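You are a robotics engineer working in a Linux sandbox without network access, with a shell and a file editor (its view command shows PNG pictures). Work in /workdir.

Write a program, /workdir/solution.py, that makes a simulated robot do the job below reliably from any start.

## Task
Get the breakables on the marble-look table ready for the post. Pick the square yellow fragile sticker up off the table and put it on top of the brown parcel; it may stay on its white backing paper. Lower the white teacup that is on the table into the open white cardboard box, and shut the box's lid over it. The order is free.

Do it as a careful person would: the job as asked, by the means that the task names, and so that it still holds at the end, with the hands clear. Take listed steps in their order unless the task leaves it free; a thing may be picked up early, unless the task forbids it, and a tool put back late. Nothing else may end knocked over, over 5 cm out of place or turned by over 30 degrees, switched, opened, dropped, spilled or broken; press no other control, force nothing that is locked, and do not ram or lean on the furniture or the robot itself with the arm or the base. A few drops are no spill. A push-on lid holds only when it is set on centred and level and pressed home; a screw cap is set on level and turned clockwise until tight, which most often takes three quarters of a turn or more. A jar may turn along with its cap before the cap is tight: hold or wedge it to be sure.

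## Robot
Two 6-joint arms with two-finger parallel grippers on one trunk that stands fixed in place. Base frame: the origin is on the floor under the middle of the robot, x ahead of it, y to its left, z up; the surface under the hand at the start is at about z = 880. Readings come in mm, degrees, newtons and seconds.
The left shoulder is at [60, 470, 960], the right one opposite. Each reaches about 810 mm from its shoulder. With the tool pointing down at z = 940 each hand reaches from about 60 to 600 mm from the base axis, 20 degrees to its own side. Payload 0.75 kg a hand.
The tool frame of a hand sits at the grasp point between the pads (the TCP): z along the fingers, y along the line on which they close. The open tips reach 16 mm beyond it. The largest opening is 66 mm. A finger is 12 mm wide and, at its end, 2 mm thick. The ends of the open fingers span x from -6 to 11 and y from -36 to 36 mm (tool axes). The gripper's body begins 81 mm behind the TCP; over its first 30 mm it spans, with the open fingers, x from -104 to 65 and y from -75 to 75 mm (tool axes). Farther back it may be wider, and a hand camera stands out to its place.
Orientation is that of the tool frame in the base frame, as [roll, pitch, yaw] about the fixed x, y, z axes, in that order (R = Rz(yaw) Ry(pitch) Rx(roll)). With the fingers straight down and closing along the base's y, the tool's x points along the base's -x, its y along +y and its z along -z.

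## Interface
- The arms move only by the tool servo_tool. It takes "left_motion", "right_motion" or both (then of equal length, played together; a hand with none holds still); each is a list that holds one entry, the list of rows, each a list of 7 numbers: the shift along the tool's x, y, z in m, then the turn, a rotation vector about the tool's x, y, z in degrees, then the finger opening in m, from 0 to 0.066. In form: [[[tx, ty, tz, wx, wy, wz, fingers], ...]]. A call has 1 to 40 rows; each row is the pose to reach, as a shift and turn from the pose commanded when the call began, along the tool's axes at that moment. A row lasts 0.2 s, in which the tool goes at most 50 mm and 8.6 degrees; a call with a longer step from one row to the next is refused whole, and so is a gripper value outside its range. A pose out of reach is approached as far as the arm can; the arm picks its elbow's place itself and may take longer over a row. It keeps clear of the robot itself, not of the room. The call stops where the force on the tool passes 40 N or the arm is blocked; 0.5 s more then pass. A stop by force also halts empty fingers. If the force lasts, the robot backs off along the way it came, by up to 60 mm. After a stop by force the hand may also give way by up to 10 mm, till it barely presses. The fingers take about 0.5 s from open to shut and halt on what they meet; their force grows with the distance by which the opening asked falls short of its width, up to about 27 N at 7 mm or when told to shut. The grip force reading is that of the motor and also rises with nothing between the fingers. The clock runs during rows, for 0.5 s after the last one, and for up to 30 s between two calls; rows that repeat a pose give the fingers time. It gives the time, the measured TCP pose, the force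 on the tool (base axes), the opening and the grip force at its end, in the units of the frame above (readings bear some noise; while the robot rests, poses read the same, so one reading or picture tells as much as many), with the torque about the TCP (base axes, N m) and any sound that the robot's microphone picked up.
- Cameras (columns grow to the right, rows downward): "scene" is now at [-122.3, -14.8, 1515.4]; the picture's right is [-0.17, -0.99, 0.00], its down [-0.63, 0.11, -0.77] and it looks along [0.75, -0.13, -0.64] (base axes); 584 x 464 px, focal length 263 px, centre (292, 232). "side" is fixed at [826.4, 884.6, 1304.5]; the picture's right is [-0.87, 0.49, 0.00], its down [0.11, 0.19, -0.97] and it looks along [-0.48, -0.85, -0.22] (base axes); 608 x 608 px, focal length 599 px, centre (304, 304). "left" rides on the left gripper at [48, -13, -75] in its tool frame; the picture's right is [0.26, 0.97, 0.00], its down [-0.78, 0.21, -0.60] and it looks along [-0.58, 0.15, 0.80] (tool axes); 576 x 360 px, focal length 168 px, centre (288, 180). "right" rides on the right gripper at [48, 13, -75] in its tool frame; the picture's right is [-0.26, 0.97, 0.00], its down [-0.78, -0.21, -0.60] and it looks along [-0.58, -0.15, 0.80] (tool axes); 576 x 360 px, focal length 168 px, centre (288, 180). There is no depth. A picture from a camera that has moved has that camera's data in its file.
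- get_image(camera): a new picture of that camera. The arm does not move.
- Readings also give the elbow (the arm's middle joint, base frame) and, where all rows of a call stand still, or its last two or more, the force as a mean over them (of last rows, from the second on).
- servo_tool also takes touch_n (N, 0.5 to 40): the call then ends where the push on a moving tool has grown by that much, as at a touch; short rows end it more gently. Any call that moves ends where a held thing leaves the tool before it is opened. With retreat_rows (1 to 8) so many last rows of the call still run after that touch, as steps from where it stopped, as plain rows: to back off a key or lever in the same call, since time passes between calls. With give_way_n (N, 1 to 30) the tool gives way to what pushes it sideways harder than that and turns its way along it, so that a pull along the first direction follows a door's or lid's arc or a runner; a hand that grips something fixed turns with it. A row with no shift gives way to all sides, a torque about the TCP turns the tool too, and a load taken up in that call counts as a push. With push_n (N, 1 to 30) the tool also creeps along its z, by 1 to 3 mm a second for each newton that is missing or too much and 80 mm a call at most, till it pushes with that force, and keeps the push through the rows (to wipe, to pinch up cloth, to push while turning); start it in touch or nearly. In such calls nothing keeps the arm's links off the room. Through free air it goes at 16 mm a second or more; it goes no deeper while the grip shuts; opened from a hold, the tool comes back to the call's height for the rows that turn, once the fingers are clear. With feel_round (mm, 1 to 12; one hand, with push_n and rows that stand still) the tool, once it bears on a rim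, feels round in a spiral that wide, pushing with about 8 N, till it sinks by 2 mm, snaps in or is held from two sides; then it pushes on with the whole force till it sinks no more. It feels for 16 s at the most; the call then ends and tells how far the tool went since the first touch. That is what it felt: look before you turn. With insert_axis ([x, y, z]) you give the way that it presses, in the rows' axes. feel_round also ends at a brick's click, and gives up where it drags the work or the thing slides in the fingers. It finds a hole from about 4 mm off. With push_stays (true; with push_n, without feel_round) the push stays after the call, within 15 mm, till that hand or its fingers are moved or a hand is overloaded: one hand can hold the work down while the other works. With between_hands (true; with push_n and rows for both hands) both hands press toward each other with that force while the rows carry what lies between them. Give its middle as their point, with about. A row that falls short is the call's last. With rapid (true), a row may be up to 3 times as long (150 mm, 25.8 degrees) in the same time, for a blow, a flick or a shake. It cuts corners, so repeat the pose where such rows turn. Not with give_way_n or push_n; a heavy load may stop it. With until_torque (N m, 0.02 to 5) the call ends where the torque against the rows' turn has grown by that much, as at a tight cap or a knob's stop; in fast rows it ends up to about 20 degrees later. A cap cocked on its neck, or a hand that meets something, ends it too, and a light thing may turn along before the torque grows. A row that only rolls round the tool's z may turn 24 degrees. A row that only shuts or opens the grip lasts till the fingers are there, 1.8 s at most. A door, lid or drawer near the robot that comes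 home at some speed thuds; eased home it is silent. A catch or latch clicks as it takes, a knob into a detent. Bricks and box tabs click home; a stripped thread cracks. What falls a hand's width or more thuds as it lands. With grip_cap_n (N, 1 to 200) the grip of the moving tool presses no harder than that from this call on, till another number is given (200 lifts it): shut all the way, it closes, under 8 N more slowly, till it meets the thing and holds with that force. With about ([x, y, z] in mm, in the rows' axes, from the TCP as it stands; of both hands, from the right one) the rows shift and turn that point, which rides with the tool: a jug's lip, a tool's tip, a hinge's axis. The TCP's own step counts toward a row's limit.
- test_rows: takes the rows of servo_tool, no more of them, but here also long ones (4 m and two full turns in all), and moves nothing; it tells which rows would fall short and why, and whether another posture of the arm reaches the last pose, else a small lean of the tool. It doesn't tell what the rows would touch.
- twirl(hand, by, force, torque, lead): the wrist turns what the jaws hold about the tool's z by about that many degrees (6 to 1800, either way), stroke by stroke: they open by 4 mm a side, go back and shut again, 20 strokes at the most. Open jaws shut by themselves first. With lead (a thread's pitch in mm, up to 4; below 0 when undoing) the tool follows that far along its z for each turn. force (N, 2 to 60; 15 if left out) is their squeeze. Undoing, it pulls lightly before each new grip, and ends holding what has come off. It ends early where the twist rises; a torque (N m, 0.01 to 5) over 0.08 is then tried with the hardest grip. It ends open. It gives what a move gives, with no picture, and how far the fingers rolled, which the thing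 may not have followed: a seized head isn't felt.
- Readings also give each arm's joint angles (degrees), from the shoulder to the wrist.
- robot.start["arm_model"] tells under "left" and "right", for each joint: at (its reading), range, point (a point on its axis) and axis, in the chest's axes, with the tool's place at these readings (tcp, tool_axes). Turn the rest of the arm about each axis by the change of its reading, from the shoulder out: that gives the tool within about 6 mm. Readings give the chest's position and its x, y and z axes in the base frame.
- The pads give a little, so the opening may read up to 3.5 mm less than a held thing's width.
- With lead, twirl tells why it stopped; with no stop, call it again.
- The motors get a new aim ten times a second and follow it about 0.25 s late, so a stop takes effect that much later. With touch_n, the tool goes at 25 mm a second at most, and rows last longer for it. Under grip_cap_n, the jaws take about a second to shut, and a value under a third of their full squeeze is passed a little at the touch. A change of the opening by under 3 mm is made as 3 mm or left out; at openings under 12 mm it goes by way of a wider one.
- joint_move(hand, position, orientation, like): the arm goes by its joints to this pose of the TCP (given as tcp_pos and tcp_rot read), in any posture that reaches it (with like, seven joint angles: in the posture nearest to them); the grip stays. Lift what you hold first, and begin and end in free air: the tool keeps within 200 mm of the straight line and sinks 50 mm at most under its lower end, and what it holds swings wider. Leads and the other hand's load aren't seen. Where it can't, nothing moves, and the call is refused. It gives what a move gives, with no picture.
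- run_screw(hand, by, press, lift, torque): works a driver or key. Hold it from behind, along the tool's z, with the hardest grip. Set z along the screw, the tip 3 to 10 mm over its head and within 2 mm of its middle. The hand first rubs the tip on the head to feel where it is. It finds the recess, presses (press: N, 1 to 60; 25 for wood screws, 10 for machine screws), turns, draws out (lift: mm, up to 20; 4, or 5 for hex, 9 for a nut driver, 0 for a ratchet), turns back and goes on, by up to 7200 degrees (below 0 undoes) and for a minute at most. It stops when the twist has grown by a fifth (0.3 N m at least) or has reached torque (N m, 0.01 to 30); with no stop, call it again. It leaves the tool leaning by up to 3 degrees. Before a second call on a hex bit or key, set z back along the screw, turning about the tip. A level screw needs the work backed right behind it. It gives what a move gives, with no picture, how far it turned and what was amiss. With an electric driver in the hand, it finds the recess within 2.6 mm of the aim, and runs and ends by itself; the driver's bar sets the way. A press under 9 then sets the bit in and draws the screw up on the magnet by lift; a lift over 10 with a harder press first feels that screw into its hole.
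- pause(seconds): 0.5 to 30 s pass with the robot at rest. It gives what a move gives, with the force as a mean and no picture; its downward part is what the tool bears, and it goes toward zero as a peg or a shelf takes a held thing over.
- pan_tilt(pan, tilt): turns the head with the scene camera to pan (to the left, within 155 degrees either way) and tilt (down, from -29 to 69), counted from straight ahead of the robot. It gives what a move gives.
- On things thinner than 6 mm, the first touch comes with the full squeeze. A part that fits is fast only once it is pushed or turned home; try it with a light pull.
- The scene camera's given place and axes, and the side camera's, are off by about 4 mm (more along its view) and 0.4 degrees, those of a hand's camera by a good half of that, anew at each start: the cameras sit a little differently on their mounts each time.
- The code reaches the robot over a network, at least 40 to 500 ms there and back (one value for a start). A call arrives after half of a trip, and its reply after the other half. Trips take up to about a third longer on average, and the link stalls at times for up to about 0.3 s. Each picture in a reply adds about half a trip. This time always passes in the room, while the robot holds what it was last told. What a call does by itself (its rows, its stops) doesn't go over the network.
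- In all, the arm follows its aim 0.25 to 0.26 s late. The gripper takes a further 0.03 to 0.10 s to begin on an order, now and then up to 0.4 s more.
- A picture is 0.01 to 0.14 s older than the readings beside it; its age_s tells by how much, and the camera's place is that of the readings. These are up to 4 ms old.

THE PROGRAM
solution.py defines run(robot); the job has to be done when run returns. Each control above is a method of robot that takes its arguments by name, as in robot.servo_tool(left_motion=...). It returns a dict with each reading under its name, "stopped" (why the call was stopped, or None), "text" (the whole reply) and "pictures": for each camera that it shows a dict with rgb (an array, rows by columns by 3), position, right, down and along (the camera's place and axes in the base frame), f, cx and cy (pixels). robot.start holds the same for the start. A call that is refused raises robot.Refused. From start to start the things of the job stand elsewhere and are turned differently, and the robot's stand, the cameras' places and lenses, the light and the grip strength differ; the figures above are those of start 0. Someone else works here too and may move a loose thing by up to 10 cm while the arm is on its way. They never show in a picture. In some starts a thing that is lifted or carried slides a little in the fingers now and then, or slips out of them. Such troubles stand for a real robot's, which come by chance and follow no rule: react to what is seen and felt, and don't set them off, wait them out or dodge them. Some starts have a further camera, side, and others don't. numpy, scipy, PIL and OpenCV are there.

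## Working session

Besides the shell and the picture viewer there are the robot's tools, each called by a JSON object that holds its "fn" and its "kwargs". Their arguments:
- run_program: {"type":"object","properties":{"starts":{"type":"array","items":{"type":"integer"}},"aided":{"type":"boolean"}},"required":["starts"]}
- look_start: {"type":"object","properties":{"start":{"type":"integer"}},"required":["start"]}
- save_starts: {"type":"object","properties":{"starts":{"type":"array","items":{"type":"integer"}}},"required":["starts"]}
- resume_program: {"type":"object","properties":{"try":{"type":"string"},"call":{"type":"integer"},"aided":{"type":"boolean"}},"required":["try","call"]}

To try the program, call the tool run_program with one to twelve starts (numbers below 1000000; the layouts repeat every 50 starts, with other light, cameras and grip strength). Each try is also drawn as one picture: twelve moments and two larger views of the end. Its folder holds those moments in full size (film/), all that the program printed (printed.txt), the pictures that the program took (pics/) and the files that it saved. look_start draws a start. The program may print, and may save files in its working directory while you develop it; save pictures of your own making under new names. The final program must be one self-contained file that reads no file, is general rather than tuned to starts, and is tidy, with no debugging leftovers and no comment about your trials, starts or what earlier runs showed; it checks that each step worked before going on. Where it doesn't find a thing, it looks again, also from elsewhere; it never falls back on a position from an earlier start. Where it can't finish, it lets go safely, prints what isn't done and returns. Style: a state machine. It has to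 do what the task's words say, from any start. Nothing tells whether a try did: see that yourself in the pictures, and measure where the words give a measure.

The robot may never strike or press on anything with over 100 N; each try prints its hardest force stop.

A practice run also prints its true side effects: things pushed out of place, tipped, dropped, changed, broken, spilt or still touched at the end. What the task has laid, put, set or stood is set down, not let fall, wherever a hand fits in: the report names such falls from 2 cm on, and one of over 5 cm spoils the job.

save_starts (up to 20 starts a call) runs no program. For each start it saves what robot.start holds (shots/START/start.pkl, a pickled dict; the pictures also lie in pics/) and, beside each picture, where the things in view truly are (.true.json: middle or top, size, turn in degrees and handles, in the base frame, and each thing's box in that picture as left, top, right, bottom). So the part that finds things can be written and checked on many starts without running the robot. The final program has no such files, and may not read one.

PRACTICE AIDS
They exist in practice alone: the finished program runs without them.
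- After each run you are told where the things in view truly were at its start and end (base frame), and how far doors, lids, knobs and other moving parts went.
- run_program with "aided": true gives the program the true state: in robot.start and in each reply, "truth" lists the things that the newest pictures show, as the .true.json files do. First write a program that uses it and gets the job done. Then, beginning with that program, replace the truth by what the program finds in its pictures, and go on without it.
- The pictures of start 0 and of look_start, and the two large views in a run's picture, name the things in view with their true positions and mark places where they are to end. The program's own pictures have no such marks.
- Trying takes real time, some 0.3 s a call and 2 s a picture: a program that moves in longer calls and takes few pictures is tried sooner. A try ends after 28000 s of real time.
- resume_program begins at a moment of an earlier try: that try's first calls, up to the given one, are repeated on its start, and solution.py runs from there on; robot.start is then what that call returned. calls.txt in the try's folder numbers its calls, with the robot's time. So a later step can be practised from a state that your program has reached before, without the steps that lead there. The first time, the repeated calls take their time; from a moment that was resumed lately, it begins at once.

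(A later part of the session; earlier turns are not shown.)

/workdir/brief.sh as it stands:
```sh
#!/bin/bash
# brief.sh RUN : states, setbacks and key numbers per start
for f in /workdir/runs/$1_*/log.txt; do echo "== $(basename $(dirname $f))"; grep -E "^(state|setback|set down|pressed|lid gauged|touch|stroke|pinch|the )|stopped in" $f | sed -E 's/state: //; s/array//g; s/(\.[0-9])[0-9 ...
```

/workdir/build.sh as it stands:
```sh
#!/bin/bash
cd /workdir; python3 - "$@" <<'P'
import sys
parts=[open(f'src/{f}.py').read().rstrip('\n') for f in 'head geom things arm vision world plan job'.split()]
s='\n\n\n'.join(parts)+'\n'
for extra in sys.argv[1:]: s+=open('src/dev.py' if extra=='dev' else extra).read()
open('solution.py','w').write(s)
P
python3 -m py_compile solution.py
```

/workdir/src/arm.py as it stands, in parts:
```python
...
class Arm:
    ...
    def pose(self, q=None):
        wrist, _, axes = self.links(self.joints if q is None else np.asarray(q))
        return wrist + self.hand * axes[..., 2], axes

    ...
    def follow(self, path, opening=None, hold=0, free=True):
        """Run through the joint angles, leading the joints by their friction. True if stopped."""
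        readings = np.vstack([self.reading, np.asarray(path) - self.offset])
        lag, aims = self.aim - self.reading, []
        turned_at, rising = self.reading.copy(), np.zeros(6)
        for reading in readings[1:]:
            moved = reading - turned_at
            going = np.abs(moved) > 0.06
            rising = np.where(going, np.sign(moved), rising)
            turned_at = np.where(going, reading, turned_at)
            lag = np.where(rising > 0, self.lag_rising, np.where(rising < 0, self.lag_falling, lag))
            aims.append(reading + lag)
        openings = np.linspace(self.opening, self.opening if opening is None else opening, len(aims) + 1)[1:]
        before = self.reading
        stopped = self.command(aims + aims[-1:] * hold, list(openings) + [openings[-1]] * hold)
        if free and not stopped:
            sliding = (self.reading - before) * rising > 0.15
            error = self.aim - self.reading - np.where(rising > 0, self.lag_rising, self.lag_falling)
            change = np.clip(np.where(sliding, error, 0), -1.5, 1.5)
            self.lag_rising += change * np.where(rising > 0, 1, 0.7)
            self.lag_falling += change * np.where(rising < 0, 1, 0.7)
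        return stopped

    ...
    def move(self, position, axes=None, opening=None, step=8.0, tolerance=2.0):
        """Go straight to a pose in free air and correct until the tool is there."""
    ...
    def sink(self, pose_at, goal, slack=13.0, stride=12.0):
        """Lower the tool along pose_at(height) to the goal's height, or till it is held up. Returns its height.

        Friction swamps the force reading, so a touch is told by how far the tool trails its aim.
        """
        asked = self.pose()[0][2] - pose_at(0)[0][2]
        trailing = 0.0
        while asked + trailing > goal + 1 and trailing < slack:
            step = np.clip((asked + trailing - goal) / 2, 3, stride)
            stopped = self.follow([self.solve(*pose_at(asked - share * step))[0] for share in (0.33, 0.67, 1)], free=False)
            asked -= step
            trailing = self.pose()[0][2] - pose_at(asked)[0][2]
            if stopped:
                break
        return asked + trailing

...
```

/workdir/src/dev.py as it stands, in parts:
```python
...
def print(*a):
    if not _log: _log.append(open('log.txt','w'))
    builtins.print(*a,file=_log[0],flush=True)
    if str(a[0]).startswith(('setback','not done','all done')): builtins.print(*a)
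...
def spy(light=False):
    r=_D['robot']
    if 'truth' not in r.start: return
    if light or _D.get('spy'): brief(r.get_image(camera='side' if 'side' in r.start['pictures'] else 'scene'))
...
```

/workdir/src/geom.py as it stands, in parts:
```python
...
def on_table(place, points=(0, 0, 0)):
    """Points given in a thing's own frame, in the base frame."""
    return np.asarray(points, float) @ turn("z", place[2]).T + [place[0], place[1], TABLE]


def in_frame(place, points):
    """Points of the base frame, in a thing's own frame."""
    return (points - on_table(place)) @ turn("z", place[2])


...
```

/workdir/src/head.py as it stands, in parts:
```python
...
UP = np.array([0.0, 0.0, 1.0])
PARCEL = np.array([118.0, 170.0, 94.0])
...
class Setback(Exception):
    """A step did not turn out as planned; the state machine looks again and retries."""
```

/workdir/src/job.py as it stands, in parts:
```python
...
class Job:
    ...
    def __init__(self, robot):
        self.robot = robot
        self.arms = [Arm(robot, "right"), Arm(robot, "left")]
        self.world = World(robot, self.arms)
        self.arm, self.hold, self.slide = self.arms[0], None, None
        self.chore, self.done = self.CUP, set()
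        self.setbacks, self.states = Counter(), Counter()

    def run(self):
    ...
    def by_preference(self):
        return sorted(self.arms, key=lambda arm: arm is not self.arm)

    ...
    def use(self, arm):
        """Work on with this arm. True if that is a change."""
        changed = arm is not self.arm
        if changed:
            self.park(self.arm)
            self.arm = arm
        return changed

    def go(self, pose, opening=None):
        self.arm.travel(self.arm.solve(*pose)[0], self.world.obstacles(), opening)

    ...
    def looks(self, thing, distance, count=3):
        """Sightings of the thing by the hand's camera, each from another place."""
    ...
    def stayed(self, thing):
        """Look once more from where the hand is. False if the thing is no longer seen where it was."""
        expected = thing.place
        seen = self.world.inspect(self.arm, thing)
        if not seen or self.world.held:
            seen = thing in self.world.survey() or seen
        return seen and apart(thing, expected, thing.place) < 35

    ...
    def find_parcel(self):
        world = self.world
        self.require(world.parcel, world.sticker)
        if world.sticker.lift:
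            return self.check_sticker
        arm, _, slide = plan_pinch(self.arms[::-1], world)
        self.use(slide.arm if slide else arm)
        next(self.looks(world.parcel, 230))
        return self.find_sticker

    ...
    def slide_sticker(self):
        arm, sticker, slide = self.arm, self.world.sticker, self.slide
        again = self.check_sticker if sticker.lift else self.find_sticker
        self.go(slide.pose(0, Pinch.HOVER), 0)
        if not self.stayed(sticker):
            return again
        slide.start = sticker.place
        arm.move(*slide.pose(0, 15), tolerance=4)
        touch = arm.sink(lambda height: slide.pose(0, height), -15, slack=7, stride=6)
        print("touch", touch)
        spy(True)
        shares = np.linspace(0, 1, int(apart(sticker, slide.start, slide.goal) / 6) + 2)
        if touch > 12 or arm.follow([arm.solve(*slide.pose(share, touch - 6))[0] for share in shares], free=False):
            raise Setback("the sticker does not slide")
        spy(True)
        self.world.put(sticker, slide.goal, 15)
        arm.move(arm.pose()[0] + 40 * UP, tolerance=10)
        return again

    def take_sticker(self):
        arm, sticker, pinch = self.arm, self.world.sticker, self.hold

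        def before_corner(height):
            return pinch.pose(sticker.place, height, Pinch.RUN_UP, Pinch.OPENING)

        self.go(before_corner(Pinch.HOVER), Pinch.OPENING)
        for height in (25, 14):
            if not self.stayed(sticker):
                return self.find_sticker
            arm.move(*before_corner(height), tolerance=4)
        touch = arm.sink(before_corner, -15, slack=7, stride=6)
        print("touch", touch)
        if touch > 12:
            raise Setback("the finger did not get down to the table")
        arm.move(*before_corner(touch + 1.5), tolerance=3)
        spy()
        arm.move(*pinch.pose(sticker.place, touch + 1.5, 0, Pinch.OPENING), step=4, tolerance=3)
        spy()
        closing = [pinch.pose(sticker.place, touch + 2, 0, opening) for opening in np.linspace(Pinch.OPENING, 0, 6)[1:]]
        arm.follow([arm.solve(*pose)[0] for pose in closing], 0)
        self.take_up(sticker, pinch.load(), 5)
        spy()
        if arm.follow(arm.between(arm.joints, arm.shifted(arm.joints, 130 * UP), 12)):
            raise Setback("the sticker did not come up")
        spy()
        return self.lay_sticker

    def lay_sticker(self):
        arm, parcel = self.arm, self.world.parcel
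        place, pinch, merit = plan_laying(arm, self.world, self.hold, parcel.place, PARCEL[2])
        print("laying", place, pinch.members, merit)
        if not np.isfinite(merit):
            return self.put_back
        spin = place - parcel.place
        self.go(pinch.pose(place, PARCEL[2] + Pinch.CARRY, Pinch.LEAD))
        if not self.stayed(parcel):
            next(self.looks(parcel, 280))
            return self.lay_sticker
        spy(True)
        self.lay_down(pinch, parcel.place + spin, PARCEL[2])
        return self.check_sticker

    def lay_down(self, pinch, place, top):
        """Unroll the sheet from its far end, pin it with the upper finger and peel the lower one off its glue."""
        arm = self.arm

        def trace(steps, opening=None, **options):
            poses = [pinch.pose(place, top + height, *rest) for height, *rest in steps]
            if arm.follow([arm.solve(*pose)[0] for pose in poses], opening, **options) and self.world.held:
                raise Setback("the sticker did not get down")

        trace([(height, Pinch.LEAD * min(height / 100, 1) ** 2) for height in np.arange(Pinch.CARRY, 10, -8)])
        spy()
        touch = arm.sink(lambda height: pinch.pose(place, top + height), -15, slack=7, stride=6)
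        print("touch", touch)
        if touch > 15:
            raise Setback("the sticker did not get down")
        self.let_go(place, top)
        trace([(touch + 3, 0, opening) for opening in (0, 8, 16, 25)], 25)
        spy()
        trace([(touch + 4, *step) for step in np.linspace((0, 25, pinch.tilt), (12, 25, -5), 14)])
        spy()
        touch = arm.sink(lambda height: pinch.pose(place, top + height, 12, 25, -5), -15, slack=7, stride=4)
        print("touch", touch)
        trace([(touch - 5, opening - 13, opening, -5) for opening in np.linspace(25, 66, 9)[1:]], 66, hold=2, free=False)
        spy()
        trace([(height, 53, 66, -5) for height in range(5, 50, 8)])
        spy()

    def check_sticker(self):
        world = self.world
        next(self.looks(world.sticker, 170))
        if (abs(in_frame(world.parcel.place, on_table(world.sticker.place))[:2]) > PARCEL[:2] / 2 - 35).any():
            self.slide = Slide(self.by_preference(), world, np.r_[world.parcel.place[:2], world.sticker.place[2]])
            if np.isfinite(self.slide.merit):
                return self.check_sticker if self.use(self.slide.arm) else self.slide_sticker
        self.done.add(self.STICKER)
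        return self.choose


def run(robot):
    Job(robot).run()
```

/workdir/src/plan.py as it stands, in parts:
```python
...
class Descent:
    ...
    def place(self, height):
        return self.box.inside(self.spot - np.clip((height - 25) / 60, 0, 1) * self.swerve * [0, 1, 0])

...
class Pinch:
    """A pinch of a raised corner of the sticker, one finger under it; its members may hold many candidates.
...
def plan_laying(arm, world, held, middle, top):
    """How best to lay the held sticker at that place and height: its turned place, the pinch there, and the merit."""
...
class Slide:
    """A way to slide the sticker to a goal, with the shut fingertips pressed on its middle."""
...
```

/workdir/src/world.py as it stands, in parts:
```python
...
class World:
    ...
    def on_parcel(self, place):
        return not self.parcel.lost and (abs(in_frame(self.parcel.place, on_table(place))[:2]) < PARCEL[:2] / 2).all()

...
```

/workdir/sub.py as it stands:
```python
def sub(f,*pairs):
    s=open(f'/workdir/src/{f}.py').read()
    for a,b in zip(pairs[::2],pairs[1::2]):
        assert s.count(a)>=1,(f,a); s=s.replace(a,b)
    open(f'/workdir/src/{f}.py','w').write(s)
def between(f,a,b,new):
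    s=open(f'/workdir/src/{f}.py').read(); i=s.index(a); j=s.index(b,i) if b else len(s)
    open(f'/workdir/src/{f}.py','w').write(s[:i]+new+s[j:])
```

```bash
cd /workdir; python3 - <<'P'
from sub import *
sub('arm','''        Friction swamps the force reading, so a touch is told by how far the tool trails its aim.
        """''','''        Friction swamps the force reading, so a touch is told by how far the tool trails its aim.
        Well above height 0, where no touch is expected, it has to trail further.
        """''',
'''        while asked + trailing > goal + 1 and trailing < slack:''','''        while asked + trailing > goal + 1 and trailing < np.clip(slack + 1.5 * (asked + trailing - 4), slack, 16):''',
'np.where(rising > 0, 1, 0.7)','np.where(rising > 0, 1, 0.5)','np.where(rising < 0, 1, 0.7)','np.where(rising < 0, 1, 0.5)')
sub('job','''        again = self.check_sticker if sticker.lift else self.find_sticker
        self.go(slide.pose(0, Pinch.HOVER), 0)
        if not self.stayed(sticker):
            return again
''','''        self.go(slide.pose(0, Pinch.HOVER), 0)
        if not self.stayed(sticker):
            return self.smooth_sticker if sticker.lift else self.find_sticker
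''','''        arm.move(arm.pose()[0] + 40 * UP, tolerance=10)
        return again
''','''        arm.move(arm.pose()[0] + 40 * UP, tolerance=20)
        return self.check_sticker if sticker.lift else self.find_sticker
''','''        if world.sticker.lift:
            return self.check_sticker''','''        if world.sticker.lift:
            return self.smooth_sticker''','''        spy()
        return self.lay_sticker
''','''        spy()
        return self.carry_sticker
''')
between('job','    def lay_sticker(self):','    def lay_down(','''    def carry_sticker(self):
        parcel = self.world.parcel
        if not self.hover_over_parcel():
            return self.put_back
        return self.lay_sticker if self.stayed(parcel) else self.refind_parcel

    def refind_parcel(self):
        next(self.looks(self.world.parcel, 280))
        return self.lay_sticker if self.hover_over_parcel() else self.put_back

    def hover_over_parcel(self):
        """Hold the sticker over the parcel, ready to be laid. False if there is no way to lay it."""
        place, self.hold, merit = plan_laying(self.arm, self.world, self.hold, self.world.parcel.place, PARCEL[2])
        self.spin = place - self.world.parcel.place
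        print("laying", place, self.hold.members, merit)
        if np.isfinite(merit):
            self.go(self.hold.pose(place, PARCEL[2] + Pinch.CARRY, Pinch.LEAD))
        return np.isfinite(merit)

    def lay_sticker(self):
        spy(True)
        self.lay_down(self.hold, self.world.parcel.place + self.spin, PARCEL[2])
        spy(True)
        return self.smooth_sticker

''')
between('job','    def check_sticker(self):','\n\ndef run(robot)','''    def smooth_sticker(self):
        """Press the sticker down at its middle, and draw it toward the parcel's if it lies near an edge."""
        sticker, parcel = self.world.sticker, self.world.parcel
        next(self.looks(sticker, 170))
        near_edge = (abs(in_frame(parcel.place, on_table(sticker.place))[:2]) > PARCEL[:2] / 2 - 40).any()
        self.slide = Slide(self.by_preference(), self.world, np.r_[(parcel if near_edge else sticker).place[:2], sticker.place[2]])
        if not np.isfinite(self.slide.merit):
            return self.check_sticker
        return self.smooth_sticker if self.use(self.slide.arm) else self.slide_sticker

    def check_sticker(self):
        next(self.looks(self.world.sticker, 170))
        spy(True)
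        if not self.world.on_parcel(self.world.sticker.place):
            raise Setback("the sticker is not on the parcel")
        self.done.add(self.STICKER)
        return self.choose
''')
sub('job','self.arm, self.hold, self.slide = self.arms[0], None, None','self.arm, self.hold, self.slide, self.spin = self.arms[0], None, None, None')
P
sed -i 's/(state|setback|set down/(state|  RESUME|descent|setback|set down/' brief.sh; ./build.sh dev
```

```text
(no output)
```

{"fn": "run_program", "kwargs": {"starts": [12,24,15,11], "aided": true}}

```text
start 12: the program ran to its end; ended at 246 s after 134 calls; force stops 2, the hardest at 40 N; side effects: none; picture: runs/023_start12/film.png
truly, at the start (base frame, mm): fragile sticker middle [500.0, 120.0, 883.0], its own corners [[548.0, 171.0, 884.0], [450.0, 166.0, 895.0], [452.0, 69.0, 884.0], [551.0, 73.0, 893.0]], 100% lying open; small parcel middle [392.0, 313.0, 927.0], turned -110.0 degrees; teacup middle [273.0, -261.0, 911.0], turned 75.0 degrees; white mailer box lid middle [443.0, -88.0, 1033.0], turned to 105.0 degrees (shut 0.0, open 115.0)
truly, at the end (base frame, mm): fragile sticker middle [390.0, 319.0, 977.0], its own corners [[367.0, 386.0, 979.0], [327.0, 298.0, 991.0], [413.0, 253.0, 979.0], [455.0, 342.0, 987.0]], 100% lying open; small parcel middle [392.0, 313.0, 927.0], turned -110.0 degrees; white mailer box lid middle [524.0, -40.0, 953.0], turned to -0.0 degrees (shut 0.0, open 115.0); white backing paper middle [390.0, 319.0, 977.0], its own corners [[366.0, 388.0, 979.0], [326.0, 297.0, 993.0], [414.0, 250.0, 979.0], [457.0, 343.0, 988.0]], 100% lying open
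truly, parts that move: white mailer box lid turns from 0 (shut) to 115 (open) degrees: 105 at the start, -0 to 105 on the way, -0 at the end
solution.py:783: RuntimeWarning: divide by zero encountered in divide
  score *= np.minimum(coloured + 0.2, 1) / len(relative)
solution.py:783: RuntimeWarning: invalid value encountered in multiply
  score *= np.minimum(coloured + 0.2, 1) / len(relative)
all done

start 24: the program ran to its end; ended at 271 s after 133 calls; force stops 0; side effects: none; picture: runs/023_start24/film.png
truly, at the start (base frame, mm): fragile sticker middle [500.0, 220.0, 883.0], its own corners [[548.0, 271.0, 884.0], [450.0, 266.0, 895.0], [452.0, 169.0, 884.0], [551.0, 173.0, 893.0]], 100% lying open; small parcel middle [324.0, 371.0, 927.0], turned 18.0 degrees; teacup middle [346.0, -175.0, 911.0], turned 87.0 degrees; white mailer box lid middle [366.0, 36.0, 1033.0], turned to 105.0 degrees (shut 0.0, open 115.0); mailer box middle [449.0, 39.0, 917.0], turned 92.0 degrees; white backing paper middle [500.0, 220.0, 883.0], its own corners [[550.0, 273.0, 885.0], [448.0, 268.0, 895.0], [450.0, 167.0, 885.0], [553.0, 171.0, 894.0]], 100% lying open
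truly, at the end (base frame, mm): fragile sticker middle [317.0, 374.0, 977.0], its own corners [[348.0, 437.0, 979.0], [263.0, 401.0, 998.0], [285.0, 312.0, 979.0], [378.0, 344.0, 987.0]], 100% lying open; small parcel middle [328.0, 370.0, 927.0], turned 18.0 degrees; white mailer box lid middle [463.0, 40.0, 953.0], turned to -0.0 degrees (shut 0.0, open 115.0); white backing paper middle [317.0, 374.0, 978.0], its own corners [[350.0, 440.0, 979.0], [262.0, 402.0, 1000.0], [284.0, 309.0, 979.0], [381.0, 343.0, 988.0]], 100% lying open
truly, parts that move: white mailer box lid turns from 0 (shut) to 115 (open) degrees: 105 at the start, -0 to 105 on the way, -0 at the end
all done

start 15: the program ran to its end; ended at 252 s after 132 calls; force stops 0; side effects: none; picture: runs/023_start15/film.png
truly, at the start (base frame, mm): fragile sticker middle [500.0, 220.0, 883.0], its own corners [[548.0, 271.0, 884.0], [450.0, 266.0, 895.0], [452.0, 169.0, 884.0], [551.0, 173.0, 893.0]], 100% lying open; small parcel middle [341.0, 202.0, 927.0], turned -40.0 degrees; teacup middle [263.0, -233.0, 911.0], turned 81.0 degrees; white mailer box lid middle [476.0, -97.0, 1033.0], turned to 105.0 degrees (shut 0.0, open 115.0); white backing paper middle [500.0, 220.0, 883.0], its own corners [[550.0, 273.0, 885.0], [448.0, 268.0, 895.0], [450.0, 167.0, 885.0], [553.0, 171.0, 894.0]], 100% lying open
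truly, at the end (base frame, mm): fragile sticker middle [336.0, 210.0, 982.0], its own corners [[405.0, 217.0, 992.0], [328.0, 275.0, 988.0], [266.0, 204.0, 974.0], [340.0, 143.0, 999.0]], 100% lying open; small parcel middle [343.0, 199.0, 927.0], turned -40.0 degrees; white mailer box lid middle [572.0, -117.0, 953.0], turned to -0.0 degrees (shut 0.0, open 115.0); white backing paper middle [336.0, 210.0, 982.0], its own corners [[408.0, 217.0, 992.0], [327.0, 277.0, 990.0], [263.0, 204.0, 974.0], [340.0, 141.0, 1001.0]], 100% lying open
truly, parts that move: white mailer box lid turns from 0 (shut) to 115 (open) degrees: 105 at the start, -0 to 105 on the way, -0 at the end
all done

start 11: the program ran to its end; ended at 269 s after 155 calls; force stops 0; side effects: none; picture: runs/023_start11/film.png
truly, at the start (base frame, mm): fragile sticker middle [500.0, 20.0, 883.0], its own corners [[548.0, 71.0, 884.0], [450.0, 66.0, 895.0], [452.0, -31.0, 884.0], [551.0, -27.0, 893.0]], 100% lying open; small parcel middle [303.0, 19.0, 927.0], turned 92.0 degrees; teacup middle [303.0, -369.0, 911.0], turned -144.0 degrees; white mailer box top [609.0, -332.0, 882.0], turned -64.0 degrees; white mailer box lid middle [683.0, -295.0, 1033.0], turned to 105.0 degrees (shut 0.0, open 115.0)
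truly, at the end (base frame, mm): fragile sticker middle [306.0, 27.0, 978.0], its own corners [[362.0, -16.0, 978.0], [343.0, 77.0, 998.0], [250.0, 70.0, 978.0], [265.0, -28.0, 987.0]], 100% lying open; small parcel middle [303.0, 18.0, 927.0], turned 92.0 degrees; white mailer box lid middle [600.0, -337.0, 953.0], turned to -0.0 degrees (shut 0.0, open 115.0)
truly, parts that move: white mailer box lid turns from 0 (shut) to 115 (open) degrees: 105 at the start, -0 to 105 on the way, -0 at the end
all done
```

```bash
cd /workdir; ./brief.sh 023 60; for s in 15 11 24; do sed -n '/state: lay_sticker/,$p' runs/023_start$s/log.txt | grep TRUTH | cut -c1-130; done
```

```text
== 023_start11
survey;choose;find_box;find_handle;take_cup;descent [ 60 -0.5 -0.5 11.5 0.8 146.1 11 ];carry_cup;lower_cup;set down at 2.8;check_cup;push_lid;stroke right 1 [-64 65 0.] [ 0.7 -0.7 -0.3] 105.0 70;check_lid;lid gauged 72.0;push_lid;stroke right 1 [-64 118 0.] [ 0.5 -0.1 -0.8] 72.0 45;check_lid;lid gauged 45.0;push_lid;stroke right 0 [ 0 118 0.] [ 0.4 0 -0.9] 45.0 0;pressed at 2.2;check_lid;lid gauged 0.0;survey;choose;find_parcel;find_sticker;pinch left 0, 0, -90, 45, 0 'left', [ 25., 25., -20.], [-0.6;slide_sticker;touch 2.5;find_sticker;pinch left 0, 0, -90, 45, 0 None;take_sticker;touch 0.5;carry_sticker;lay_sticker;touch 0.9;touch 4.6;smooth_sticker;slide_sticker;touch 3.0;check_sticker;choose;
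== 023_start12
survey;choose;find_box;find_handle;take_cup;descent [159.1 22.3 -0.9 -0.2 -11.3 29.4 28.2];find_handle;take_cup;descent [142 22.2 -0.6 0.6 -11.3 47.2 28.4];carry_cup;lower_cup;set down at 3.7;STOP right hand: the force on the tool passed its limit at 4;STOP right hand: the force on the tool passed its limit at 4;check_cup;push_lid;stroke right 0 [ 0 118 0.] [ 0.6 0.4 -0.7] 105.0 0;pressed at 3.5;check_lid;lid gauged 0.0;survey;choose;find_parcel;find_sticker;pinch left 0, 30, 90, 45, 0 None;take_sticker;touch 0.9;carry_sticker;lay_sticker;touch 1.2;touch 3.7;smooth_sticker;slide_sticker;touch 1.8;check_sticker;choose;
== 023_start15
survey;choose;find_box;find_handle;take_cup;descent [155.1 10.3 -0.8 7.8 -2.2 41 23 ];carry_cup;lower_cup;set down at 2.6;check_cup;push_lid;stroke right 0 [ 0 118 0.] [ 0.6 0 -0.8] 108.0 0;pressed at -3.4;check_lid;lid gauged 3.0;survey;choose;find_parcel;find_sticker;pinch left 0, -15, -90, 45, 0 'left', [50., 50., 0.], [-0., ;slide_sticker;touch 0.5;find_sticker;pinch left 0, 0, -90, 45, 0 None;take_sticker;touch 1.5;carry_sticker;lay_sticker;touch 1.4;touch 4.0;smooth_sticker;slide_sticker;touch -3.4;check_sticker;choose;
== 023_start24
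survey;choose;find_box;find_handle;take_cup;descent [267.1 22.8 -0.5 7.3 5.5 -39.3 39.1];find_handle;take_cup;descent [266 23.2 -0.9 7 5.7 -37.9 38.8];carry_cup;lower_cup;set down at 8.7;check_cup;push_lid;stroke right 0 [ 0 118 0.] [ 0.6 0.4 -0.7] 105.0 0;pressed at 3.7;check_lid;lid gauged 0.0;survey;choose;find_parcel;find_sticker;pinch left 0, 0, -90, 45, 0 'left', [100., 100., 0.], [-0.2,;slide_sticker;touch 2.9;find_sticker;pinch left 0, 0, -90, 45, 0 None;take_sticker;touch 2.0;carry_sticker;lay_sticker;touch 3.1;touch 3.1;smooth_sticker;slide_sticker;touch 2.0;check_sticker;choose;
   TRUTH c=[337,183,1086] o=[[407,190,1087],[330,238,1128],[267,174,1087],[345,118,1062]] | c=[341,202,927] y=-40 t=0 | lid -0.0
   TRUTH c=[336,211,981] o=[[405,217,992],[328,276,988],[266,205,974],[340,144,999]] | c=[343,199,927] y=-40 t=0 | lid -0.0
   TRUTH c=[337,210,977] o=[[406,215,985],[328,273,991],[266,204,974],[342,141,987]] | c=[343,199,927] y=-40 t=0 | lid -0.0
   TRUTH c=[337,210,977] o=[[406,215,985],[328,273,991],[266,204,974],[343,141,987]] | c=[343,199,927] y=-40 t=0 | lid -0.0
   TRUTH c=[336,210,982] o=[[405,217,992],[328,275,988],[266,204,974],[340,143,1000]] | c=[343,199,927] y=-40 t=0 | lid -0.0
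   TRUTH c=[282,-2,1085] o=[[335,-48,1085],[319,41,1127],[229,44,1088],[240,-51,1062]] | c=[303,19,927] y=92 t=0 | lid -0.0
   TRUTH c=[307,26,978] o=[[362,-18,978],[345,75,999],[252,70,978],[264,-28,986]] | c=[303,18,927] y=92 t=0 | lid -0.0
   TRUTH c=[306,25,977] o=[[362,-18,980],[342,75,998],[250,68,980],[264,-30,985]] | c=[303,18,927] y=92 t=0 | lid -0.0
   TRUTH c=[306,26,977] o=[[362,-17,979],[344,76,997],[251,69,980],[264,-29,985]] | c=[303,18,927] y=92 t=0 | lid -0.0
   TRUTH c=[306,27,978] o=[[362,-16,978],[343,77,998],[250,70,978],[265,-28,987]] | c=[303,18,927] y=92 t=0 | lid -0.0
   TRUTH c=[345,363,1092] o=[[374,427,1093],[293,386,1133],[317,298,1095],[405,336,1069]] | c=[324,371,927] y=18 t=0 | lid -0.0
   TRUTH c=[317,375,977] o=[[348,438,979],[263,401,998],[285,312,979],[379,344,987]] | c=[328,370,927] y=18 t=0 | lid -0.0
   TRUTH c=[318,374,978] o=[[350,436,983],[263,399,998],[286,312,982],[380,344,986]] | c=[328,370,927] y=18 t=0 | lid -0.0
   TRUTH c=[319,374,977] o=[[350,436,981],[263,399,997],[287,311,980],[381,343,985]] | c=[328,370,927] y=18 t=0 | lid -0.0
   TRUTH c=[317,374,977] o=[[348,437,979],[263,401,998],[285,312,979],[378,344,987]] | c=[328,370,927] y=18 t=0 | lid -0.0
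```

```bash
cd /workdir; grep -n -B3 -A3 "stopped in" runs/023_start12/log.txt | sed -E 's/ +/ /g' | cut -c1-420; grep -c RESUME runs/023_start12/log.txt
```

```text
67- [r t: 98.4] n=1 p=[562.8 -72.1 941. ] c=[-1.1 1.5 12.7] q=[37. 61. 27. 4. 71. -3.] F=[-1.3 -1.1 0.5] w=4.0 
68- [r t: 100.0] n=4 p=[563. -71.8 939.3] c=[-1.3 1.1 14.4] q=[37. 60. 27. 3. 70. -3.] F=[15.9 11.7 4.5] w=15.8 
69- TRUTH c=[525,-41,914] y=159 t=0 | c=[514,-45,917] y=121 t=0 | lid 105.0
70: RESUME (5,) [570.3 -66.7 989.9] 27.0 ['stopped in row 8 (right hand): the force on the tool passed its limit at 40 N (the readings are from after the stop); the commanded pose is now the measured one']
71: RESUME (4,) [ 573.8 -63.7 1022.8] 27.0 ['stopped in row 8 (right hand): the force on the tool passed its limit at 40 N (the readings are from after the stop); the commanded pose is now the measured one']
72- [r t: 106.6] n=7 p=[ 573.6 -65.5 1052.2] c=[-0.6 -2.2 25.4] q=[37. 51. 28. 6. 64. -4.] F=[22. 16.8 6.2] w=16.0 ['stops so far: 2, the hardest at 40 N']
73- [r t: 106.6] n=11 p=[ 573.6 -65.5 1052.2] c=[-0.6 -2.2 25.4] q=[37. 51. 28. 6. 64. -4.] F=[22. 16.8 6.2] w=16.0 ['stops so far: 2, the hardest at 40 N']
74- [r t: 106.6] n=14 p=[ 573.6 -65.5 1052.2] c=[-0.6 -2.2 25.4] q=[37. 51. 28. 6. 64. -4.] F=[22. 16.8 6.2] w=16.0 ['stops so far: 2, the hardest at 40 N']
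2
```

```bash
cd /workdir; python3 - <<'P'
from sub import *
sub('job','''        self.go(slide.pose(0, Pinch.HOVER), 0)
        if not self.stayed(sticker):
            return self.smooth_sticker if sticker.lift else self.find_sticker
''','''        again = self.check_sticker if sticker.lift else self.find_sticker
        self.go(slide.pose(0, Pinch.HOVER), 0)
        if not self.stayed(sticker):
            return again
''','''        return self.check_sticker if sticker.lift else self.find_sticker

''','''        return again

''','''        if world.sticker.lift:
            return self.smooth_sticker''','''        if world.sticker.lift:
            return self.check_sticker''','''        spy(True)
        return self.smooth_sticker
''','''        return self.check_sticker
''')
between('job','    def smooth_sticker(self):','\n\ndef run(robot)','''    def check_sticker(self):
        """See that it lies on the parcel, and slide it toward the middle once if it is well off that."""
        sticker, parcel = self.world.sticker, self.world.parcel
        next(self.looks(sticker, 170))
        if np.hypot(*(sticker.place - parcel.place)[:2]) > 20 and not (self.slide and self.slide.lift):
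            self.slide = Slide([self.arm], self.world, np.r_[parcel.place[:2], sticker.place[2]])
            if np.isfinite(self.slide.merit):
                return self.slide_sticker
        if not self.world.on_parcel(sticker.place):
            raise Setback("the sticker is not on the parcel")
        self.done.add(self.STICKER)
        return self.choose
''')
sub('vision','/ len(relative)\n','/ max(len(relative), 1)\n')
P
sed -i 's/|  RESUME|/|/; s/|stopped in"/|RESUME"/; s/s\/.\*stopped in row \[0-9\]+\/STOP\//s\/.*RESUME.*\/RESUME\//' brief.sh; cat brief.sh | tail -1; ./build.sh dev
```

```text
for f in /workdir/runs/$1_*/log.txt; do echo "== $(basename $(dirname $f))"; grep -E "^(state|descent|setback|set down|pressed|lid gauged|touch|stroke|pinch|the )|RESUME" $f | sed -E 's/state: //; s/array//g; s/(\.[0-9])[0-9]+/\1/g; s/ +/ /g; s/.*RESUME.*/RESUME/; s/\. / /g; s/[()]//g' | cut -c1-${2:-70} | tr '\n' ';'; echo; doneTraceback (most recent call last):
  File "<stdin>", line 32, in <module>
  File "/workdir/sub.py", line 4, in sub
    assert s.count(a)>=1,(f,a); s=s.replace(a,b)
           ^^^^^^^^^^^^^
AssertionError: ('vision', '/ len(relative)\n')
```

{"fn": "run_program", "kwargs": {"starts": [0,1,2,4,5,6,14,16,20,22,23,31], "aided": true}}

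```text
start 0: the program ran to its end; ended at 254 s after 129 calls; force stops 0; side effects: none; picture: runs/024_start0/film.png
truly, at the start (base frame, mm): fragile sticker middle [550.0, 20.0, 883.0], its own corners [[598.0, 71.0, 884.0], [500.0, 66.0, 895.0], [502.0, -31.0, 884.0], [601.0, -27.0, 893.0]], 100% lying open; small parcel middle [368.0, 88.0, 927.0], turned -82.0 degrees; teacup middle [304.0, -414.0, 911.0], turned -144.0 degrees; white mailer box top [602.0, -355.0, 882.0], turned 171.0 degrees; white mailer box lid middle [589.0, -437.0, 1033.0], turned to 105.0 degrees (shut 0.0, open 115.0); mailer box middle [602.0, -355.0, 917.0], turned 171.0 degrees
truly, at the end (base frame, mm): fragile sticker middle [368.0, 97.0, 980.0], its own corners [[424.0, 54.0, 983.0], [404.0, 145.0, 998.0], [313.0, 140.0, 979.0], [327.0, 43.0, 995.0]], 100% lying open; small parcel middle [368.0, 87.0, 927.0], turned -82.0 degrees; white mailer box lid middle [609.0, -341.0, 953.0], turned to -0.0 degrees (shut 0.0, open 115.0); white backing paper middle [368.0, 97.0, 980.0], its own corners [[426.0, 52.0, 984.0], [404.0, 146.0, 1001.0], [311.0, 142.0, 979.0], [325.0, 41.0, 996.0]], 100% lying open
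truly, parts that move: white mailer box lid turns from 0 (shut) to 115 (open) degrees: 105 at the start, -0 to 105.1 on the way, -0 at the end
all done

start 1: the program ran to its end; ended at 225 s after 124 calls; force stops 0; side effects: none; picture: runs/024_start1/film.png
truly, at the start (base frame, mm): fragile sticker middle [500.0, 20.0, 883.0], its own corners [[548.0, 71.0, 884.0], [450.0, 66.0, 895.0], [452.0, -31.0, 884.0], [551.0, -27.0, 893.0]], 100% lying open; small parcel middle [367.0, 208.0, 927.0], turned 2.0 degrees; teacup middle [310.0, -310.0, 911.0], turned 109.0 degrees; white mailer box top [340.0, -107.0, 882.0], turned 136.0 degrees; white mailer box lid middle [283.0, -167.0, 1033.0], turned to 105.0 degrees (shut 0.0, open 115.0); mailer box middle [340.0, -107.0, 917.0], turned 136.0 degrees; roll of warning tape middle [628.0, 440.0, 904.0], turned -90.0 degrees; white backing paper middle [500.0, 20.0, 883.0], its own corners [[550.0, 73.0, 885.0], [448.0, 68.0, 895.0], [450.0, -33.0, 885.0], [553.0, -29.0, 894.0]], 100% lying open
truly, at the end (base frame, mm): fragile sticker middle [362.0, 217.0, 978.0], its own corners [[416.0, 172.0, 979.0], [400.0, 263.0, 1000.0], [308.0, 263.0, 979.0], [318.0, 164.0, 987.0]], 100% lying open; small parcel middle [367.0, 208.0, 927.0], turned 2.0 degrees; white mailer box lid middle [351.0, -95.0, 953.0], turned to -0.0 degrees (shut 0.0, open 115.0); white backing paper middle [362.0, 217.0, 978.0], its own corners [[418.0, 170.0, 979.0], [401.0, 264.0, 1003.0], [306.0, 264.0, 979.0], [316.0, 162.0, 988.0]], 100% lying open
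truly, parts that move: white mailer box lid turns from 0 (shut) to 115 (open) degrees: 105 at the start, 0 to 105 on the way, -0 at the end
all done

start 2: the program ran to its end; ended at 266 s after 122 calls; force stops 0; side effects: none; picture: runs/024_start2/film.png
truly, at the start (base frame, mm): fragile sticker middle [500.0, -30.0, 883.0], its own corners [[548.0, 21.0, 884.0], [450.0, 16.0, 895.0], [452.0, -81.0, 884.0], [551.0, -77.0, 893.0]], 100% lying open; small parcel middle [446.0, -169.0, 927.0], turned -73.0 degrees; teacup middle [267.0, -344.0, 911.0], turned 32.0 degrees; white mailer box top [573.0, -469.0, 882.0], turned 5.0 degrees; white mailer box lid middle [565.0, -386.0, 1033.0], turned to 105.0 degrees (shut 0.0, open 115.0); mailer box middle [573.0, -469.0, 917.0], turned 5.0 degrees
truly, at the end (base frame, mm): fragile sticker middle [448.0, -166.0, 977.0], its own corners [[482.0, -104.0, 979.0], [392.0, -134.0, 992.0], [414.0, -227.0, 979.0], [509.0, -198.0, 988.0]], 100% lying open; small parcel middle [445.0, -169.0, 927.0], turned -73.0 degrees; white mailer box lid middle [573.0, -482.0, 953.0], turned to -0.0 degrees (shut 0.0, open 115.0); mailer box middle [571.0, -468.0, 917.0], turned 5.0 degrees; white backing paper middle [448.0, -166.0, 977.0], its own corners [[483.0, -102.0, 979.0], [391.0, -133.0, 994.0], [413.0, -230.0, 979.0], [511.0, -200.0, 989.0]], 100% lying open
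truly, parts that move: white mailer box lid turns from 0 (shut) to 115 (open) degrees: 105 at the start, 0 to 105.1 on the way, -0 at the end
solution.py:783: RuntimeWarning: divide by zero encountered in divide
  score *= np.minimum(coloured + 0.2, 1) / len(relative)
solution.py:783: RuntimeWarning: invalid value encountered in multiply
  score *= np.minimum(coloured + 0.2, 1) / len(relative)
solution.py:734: RuntimeWarning: Mean of empty slice.
  return edgels[seen], seen.mean()
  ret = ret.dtype.type(ret / rcount)
all done

start 4: the program ran to its end; ended at 273 s after 118 calls; force stops 0; side effects: none; picture: runs/024_start4/film.png
truly, at the start (base frame, mm): fragile sticker middle [550.0, 20.0, 883.0], its own corners [[598.0, 71.0, 884.0], [500.0, 66.0, 895.0], [502.0, -32.0, 884.0], [601.0, -27.0, 893.0]], 100% lying open; small parcel middle [389.0, 98.0, 927.0], turned -159.0 degrees; teacup middle [307.0, -373.0, 911.0], turned 170.0 degrees; white mailer box lid middle [482.0, -382.0, 1033.0], turned to 105.0 degrees (shut 0.0, open 115.0); mailer box middle [542.0, -324.0, 917.0], turned 134.0 degrees
truly, at the end (base frame, mm): fragile sticker middle [383.0, 100.0, 977.0], its own corners [[446.0, 68.0, 980.0], [411.0, 160.0, 991.0], [320.0, 132.0, 979.0], [352.0, 38.0, 986.0]], 100% lying open; small parcel middle [389.0, 98.0, 927.0], turned -159.0 degrees; white mailer box lid middle [552.0, -314.0, 953.0], turned to -0.0 degrees (shut 0.0, open 115.0); mailer box middle [543.0, -324.0, 917.0], turned 134.0 degrees; white backing paper middle [383.0, 100.0, 977.0], its own corners [[448.0, 67.0, 981.0], [411.0, 162.0, 993.0], [318.0, 133.0, 979.0], [351.0, 36.0, 987.0]], 100% lying open
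truly, parts that move: white mailer box lid turns from 0 (shut) to 115 (open) degrees: 105 at the start, -0 to 105 on the way, -0 at the end
all done

start 5: the program ran to its end; ended at 214 s after 119 calls; force stops 0; side effects: none; picture: runs/024_start5/film.png
truly, at the start (base frame, mm): fragile sticker middle [500.0, 220.0, 883.0], its own corners [[548.0, 271.0, 884.0], [450.0, 266.0, 895.0], [452.0, 169.0, 884.0], [551.0, 173.0, 893.0]], 100% lying open; small parcel middle [305.0, 327.0, 927.0], turned -137.0 degrees; teacup middle [268.0, -207.0, 911.0], turned -68.0 degrees; white mailer box top [409.0, -24.0, 882.0], turned -114.0 degrees; white mailer box lid middle [485.0, -58.0, 1033.0], turned to 105.0 degrees (shut 0.0, open 115.0); white backing paper middle [500.0, 220.0, 883.0], its own corners [[550.0, 273.0, 885.0], [448.0, 268.0, 895.0], [450.0, 167.0, 885.0], [553.0, 171.0, 894.0]], 100% lying open; mailer box middle [409.0, -24.0, 917.0], turned -114.0 degrees
truly, at the end (base frame, mm): fragile sticker middle [303.0, 331.0, 977.0], its own corners [[373.0, 327.0, 979.0], [306.0, 391.0, 996.0], [233.0, 336.0, 979.0], [299.0, 262.0, 987.0]], 100% lying open; small parcel middle [306.0, 328.0, 927.0], turned -137.0 degrees; white mailer box lid middle [396.0, -18.0, 953.0], turned to -0.0 degrees (shut 0.0, open 115.0); white backing paper middle [303.0, 331.0, 977.0], its own corners [[376.0, 327.0, 980.0], [305.0, 393.0, 998.0], [230.0, 336.0, 979.0], [299.0, 260.0, 988.0]], 100% lying open
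truly, parts that move: white mailer box lid turns from 0 (shut) to 115 (open) degrees: 105 at the start, -0 to 105 on the way, -0 at the end
all done

start 6: the program ran to its end; ended at 245 s after 109 calls; force stops 0; side effects: none; picture: runs/024_start6/film.png
truly, at the start (base frame, mm): fragile sticker middle [550.0, 20.0, 883.0], its own corners [[598.0, 71.0, 884.0], [500.0, 66.0, 895.0], [502.0, -32.0, 884.0], [601.0, -27.0, 893.0]], 100% lying open; small parcel middle [408.0, -30.0, 927.0], turned -159.0 degrees; teacup middle [368.0, -424.0, 911.0], turned -178.0 degrees; white mailer box top [636.0, -252.0, 882.0], turned 22.0 degrees; white mailer box lid middle [605.0, -175.0, 1033.0], turned to 105.0 degrees (shut 0.0, open 115.0)
truly, at the end (base frame, mm): fragile sticker middle [409.0, -34.0, 982.0], its own corners [[477.0, -36.0, 997.0], [405.0, 31.0, 996.0], [339.0, -33.0, 974.0], [407.0, -104.0, 990.0]], 100% lying open; small parcel middle [408.0, -32.0, 927.0], turned -159.0 degrees; white mailer box lid middle [641.0, -265.0, 953.0], turned to -0.0 degrees (shut 0.0, open 115.0)
truly, parts that move: white mailer box lid turns from 0 (shut) to 115 (open) degrees: 105 at the start, -0 to 105 on the way, -0 at the end
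all done

start 14: the program ran to its end; ended at 189 s after 105 calls; force stops 0; side effects: none; picture: runs/024_start14/film.png
truly, at the start (base frame, mm): fragile sticker middle [500.0, -30.0, 883.0], its own corners [[548.0, 21.0, 884.0], [450.0, 16.0, 895.0], [452.0, -81.0, 884.0], [551.0, -77.0, 893.0]], 100% lying open; small parcel middle [319.0, -136.0, 927.0], turned 105.0 degrees; teacup middle [323.0, -375.0, 911.0], turned 169.0 degrees; white mailer box top [547.0, -484.0, 882.0], turned 3.0 degrees; white mailer box lid middle [542.0, -401.0, 1033.0], turned to 105.0 degrees (shut 0.0, open 115.0); mailer box middle [547.0, -484.0, 917.0], turned 3.0 degrees
truly, at the end (base frame, mm): fragile sticker middle [323.0, -130.0, 977.0], its own corners [[355.0, -67.0, 980.0], [264.0, -99.0, 989.0], [291.0, -192.0, 979.0], [384.0, -160.0, 987.0]], 100% lying open; small parcel middle [320.0, -136.0, 927.0], turned 105.0 degrees; white mailer box lid middle [548.0, -498.0, 953.0], turned to -0.0 degrees (shut 0.0, open 115.0); mailer box middle [547.0, -484.0, 917.0], turned 3.0 degrees; white backing paper middle [323.0, -130.0, 977.0], its own corners [[356.0, -65.0, 981.0], [262.0, -98.0, 991.0], [289.0, -195.0, 980.0], [387.0, -162.0, 988.0]], 100% lying open
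truly, parts that move: white mailer box lid turns from 0 (shut) to 115 (open) degrees: 105 at the start, -0 to 105 on the way, -0 at the end
all done

start 16: the program ran to its end; ended at 302 s after 134 calls; force stops 0; side effects: none; picture: runs/024_start16/film.png
truly, at the start (base frame, mm): fragile sticker middle [500.0, -30.0, 883.0], its own corners [[548.0, 21.0, 884.0], [450.0, 16.0, 895.0], [452.0, -81.0, 884.0], [551.0, -77.0, 893.0]], 100% lying open; small parcel middle [294.0, -62.0, 927.0], turned 121.0 degrees; teacup middle [402.0, -527.0, 911.0], turned -82.0 degrees; white mailer box top [499.0, -266.0, 882.0], turned -10.0 degrees; white mailer box lid middle [513.0, -184.0, 1033.0], turned to 105.0 degrees (shut 0.0, open 115.0); mailer box middle [499.0, -266.0, 917.0], turned -10.0 degrees
truly, at the end (base frame, mm): fragile sticker middle [287.0, -59.0, 977.0], its own corners [[357.0, -62.0, 983.0], [286.0, 6.0, 991.0], [217.0, -56.0, 979.0], [285.0, -128.0, 984.0]], 100% lying open; small parcel middle [295.0, -64.0, 927.0], turned 121.0 degrees; white mailer box lid middle [449.0, -266.0, 953.0], turned to -0.0 degrees (shut 0.0, open 115.0); mailer box middle [452.0, -253.0, 917.0], turned -11.0 degrees
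truly, parts that move: white mailer box lid turns from 0 (shut) to 115 (open) degrees: 105 at the start, -0 to 105 on the way, -0 at the end
solution.py:783: RuntimeWarning: divide by zero encountered in divide
  score *= np.minimum(coloured + 0.2, 1) / len(relative)
solution.py:783: RuntimeWarning: invalid value encountered in multiply
  score *= np.minimum(coloured + 0.2, 1) / len(relative)
all done

start 20: the program ran to its end; ended at 243 s after 115 calls; force stops 0; side effects: none; picture: runs/024_start20/film.png
truly, at the start (base frame, mm): fragile sticker middle [550.0, 70.0, 883.0], its own corners [[598.0, 121.0, 884.0], [500.0, 116.0, 895.0], [502.0, 19.0, 884.0], [601.0, 23.0, 893.0]], 100% lying open; small parcel middle [404.0, -76.0, 927.0], turned 108.0 degrees; teacup middle [364.0, -289.0, 911.0], turned 34.0 degrees; white mailer box top [558.0, -368.0, 882.0], turned -145.0 degrees; white mailer box lid middle [605.0, -436.0, 1033.0], turned to 105.0 degrees (shut 0.0, open 115.0); mailer box middle [558.0, -368.0, 917.0], turned -145.0 degrees
truly, at the end (base frame, mm): fragile sticker middle [417.0, -79.0, 977.0], its own corners [[486.0, -70.0, 983.0], [404.0, -14.0, 991.0], [347.0, -89.0, 979.0], [427.0, -148.0, 985.0]], 100% lying open; small parcel middle [404.0, -76.0, 927.0], turned 108.0 degrees; white mailer box lid middle [550.0, -357.0, 953.0], turned to -0.0 degrees (shut 0.0, open 115.0); mailer box middle [558.0, -368.0, 917.0], turned -145.0 degrees
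truly, parts that move: white mailer box lid turns from 0 (shut) to 115 (open) degrees: 105 at the start, -0 to 105 on the way, -0 at the end
all done

start 22: the program ran to its end; ended at 243 s after 110 calls; force stops 0; side effects: none; picture: runs/024_start22/film.png
truly, at the start (base frame, mm): fragile sticker middle [500.0, 20.0, 883.0], its own corners [[548.0, 71.0, 884.0], [450.0, 66.0, 895.0], [452.0, -31.0, 884.0], [551.0, -27.0, 893.0]], 100% lying open; small parcel middle [348.0, -39.0, 927.0], turned -11.0 degrees; teacup middle [255.0, -298.0, 911.0], turned 62.0 degrees; white mailer box top [555.0, -244.0, 882.0], turned 1.0 degrees; white mailer box lid middle [554.0, -161.0, 1033.0], turned to 105.0 degrees (shut 0.0, open 115.0); mailer box middle [555.0, -244.0, 917.0], turned 1.0 degrees
truly, at the end (base frame, mm): fragile sticker middle [340.0, -37.0, 987.0], its own corners [[393.0, 4.0, 1005.0], [298.0, 12.0, 984.0], [283.0, -77.0, 979.0], [376.0, -92.0, 1011.0]], 98% lying open; small parcel middle [350.0, -44.0, 927.0], turned -10.0 degrees; white mailer box lid middle [561.0, -255.0, 953.0], turned to -0.0 degrees (shut 0.0, open 115.0)
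truly, parts that move: white mailer box lid turns from 0 (shut) to 115 (open) degrees: 105 at the start, -0 to 105.1 on the way, -0 at the end
all done

start 23: the program ran to its end; ended at 289 s after 140 calls; force stops 0; side effects: none; picture: runs/024_start23/film.png
truly, at the start (base frame, mm): fragile sticker middle [550.0, -30.0, 883.0], its own corners [[598.0, 21.0, 884.0], [500.0, 16.0, 895.0], [502.0, -81.0, 884.0], [601.0, -77.0, 893.0]], 100% lying open; small parcel middle [427.0, -176.0, 927.0], turned -67.0 degrees; teacup middle [336.0, -489.0, 911.0], turned -2.0 degrees; white mailer box top [529.0, -435.0, 882.0], turned -63.0 degrees; white mailer box lid middle [603.0, -398.0, 1033.0], turned to 105.0 degrees (shut 0.0, open 115.0); mailer box middle [529.0, -435.0, 917.0], turned -63.0 degrees
truly, at the end (base frame, mm): fragile sticker middle [437.0, -170.0, 977.0], its own corners [[471.0, -109.0, 979.0], [379.0, -138.0, 989.0], [403.0, -232.0, 979.0], [498.0, -203.0, 987.0]], 100% lying open; small parcel middle [426.0, -176.0, 927.0], turned -67.0 degrees; white mailer box lid middle [522.0, -442.0, 953.0], turned to -0.0 degrees (shut 0.0, open 115.0); mailer box middle [534.0, -436.0, 917.0], turned -63.0 degrees; white backing paper middle [437.0, -170.0, 977.0], its own corners [[473.0, -106.0, 979.0], [378.0, -137.0, 991.0], [402.0, -234.0, 979.0], [500.0, -205.0, 988.0]], 100% lying open
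truly, parts that move: white mailer box lid turns from 0 (shut) to 115 (open) degrees: 105 at the start, -0 to 105.1 on the way, -0 at the end
all done

start 31: the program ran to its end; ended at 201 s after 105 calls; force stops 0; side effects: none; picture: runs/024_start31/film.png
truly, at the start (base frame, mm): fragile sticker middle [500.0, -30.0, 883.0], its own corners [[548.0, 21.0, 884.0], [450.0, 16.0, 895.0], [452.0, -81.0, 884.0], [551.0, -77.0, 893.0]], 100% lying open; small parcel middle [298.0, -55.0, 927.0], turned 80.0 degrees; teacup middle [331.0, -485.0, 911.0], turned -94.0 degrees; white mailer box lid middle [515.0, -374.0, 1033.0], turned to 105.0 degrees (shut 0.0, open 115.0); mailer box middle [533.0, -455.0, 917.0], turned 12.0 degrees
truly, at the end (base frame, mm): fragile sticker middle [287.0, -59.0, 977.0], its own corners [[343.0, -18.0, 982.0], [245.0, -8.0, 991.0], [230.0, -100.0, 979.0], [328.0, -114.0, 985.0]], 100% lying open; small parcel middle [299.0, -55.0, 927.0], turned 80.0 degrees; white mailer box top [534.0, -456.0, 882.0], turned 12.0 degrees; white mailer box lid middle [537.0, -469.0, 953.0], turned to -0.0 degrees (shut 0.0, open 115.0); mailer box middle [534.0, -456.0, 917.0], turned 12.0 degrees
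truly, parts that move: white mailer box lid turns from 0 (shut) to 115 (open) degrees: 105 at the start, -0 to 105 on the way, -0 at the end
all done
```

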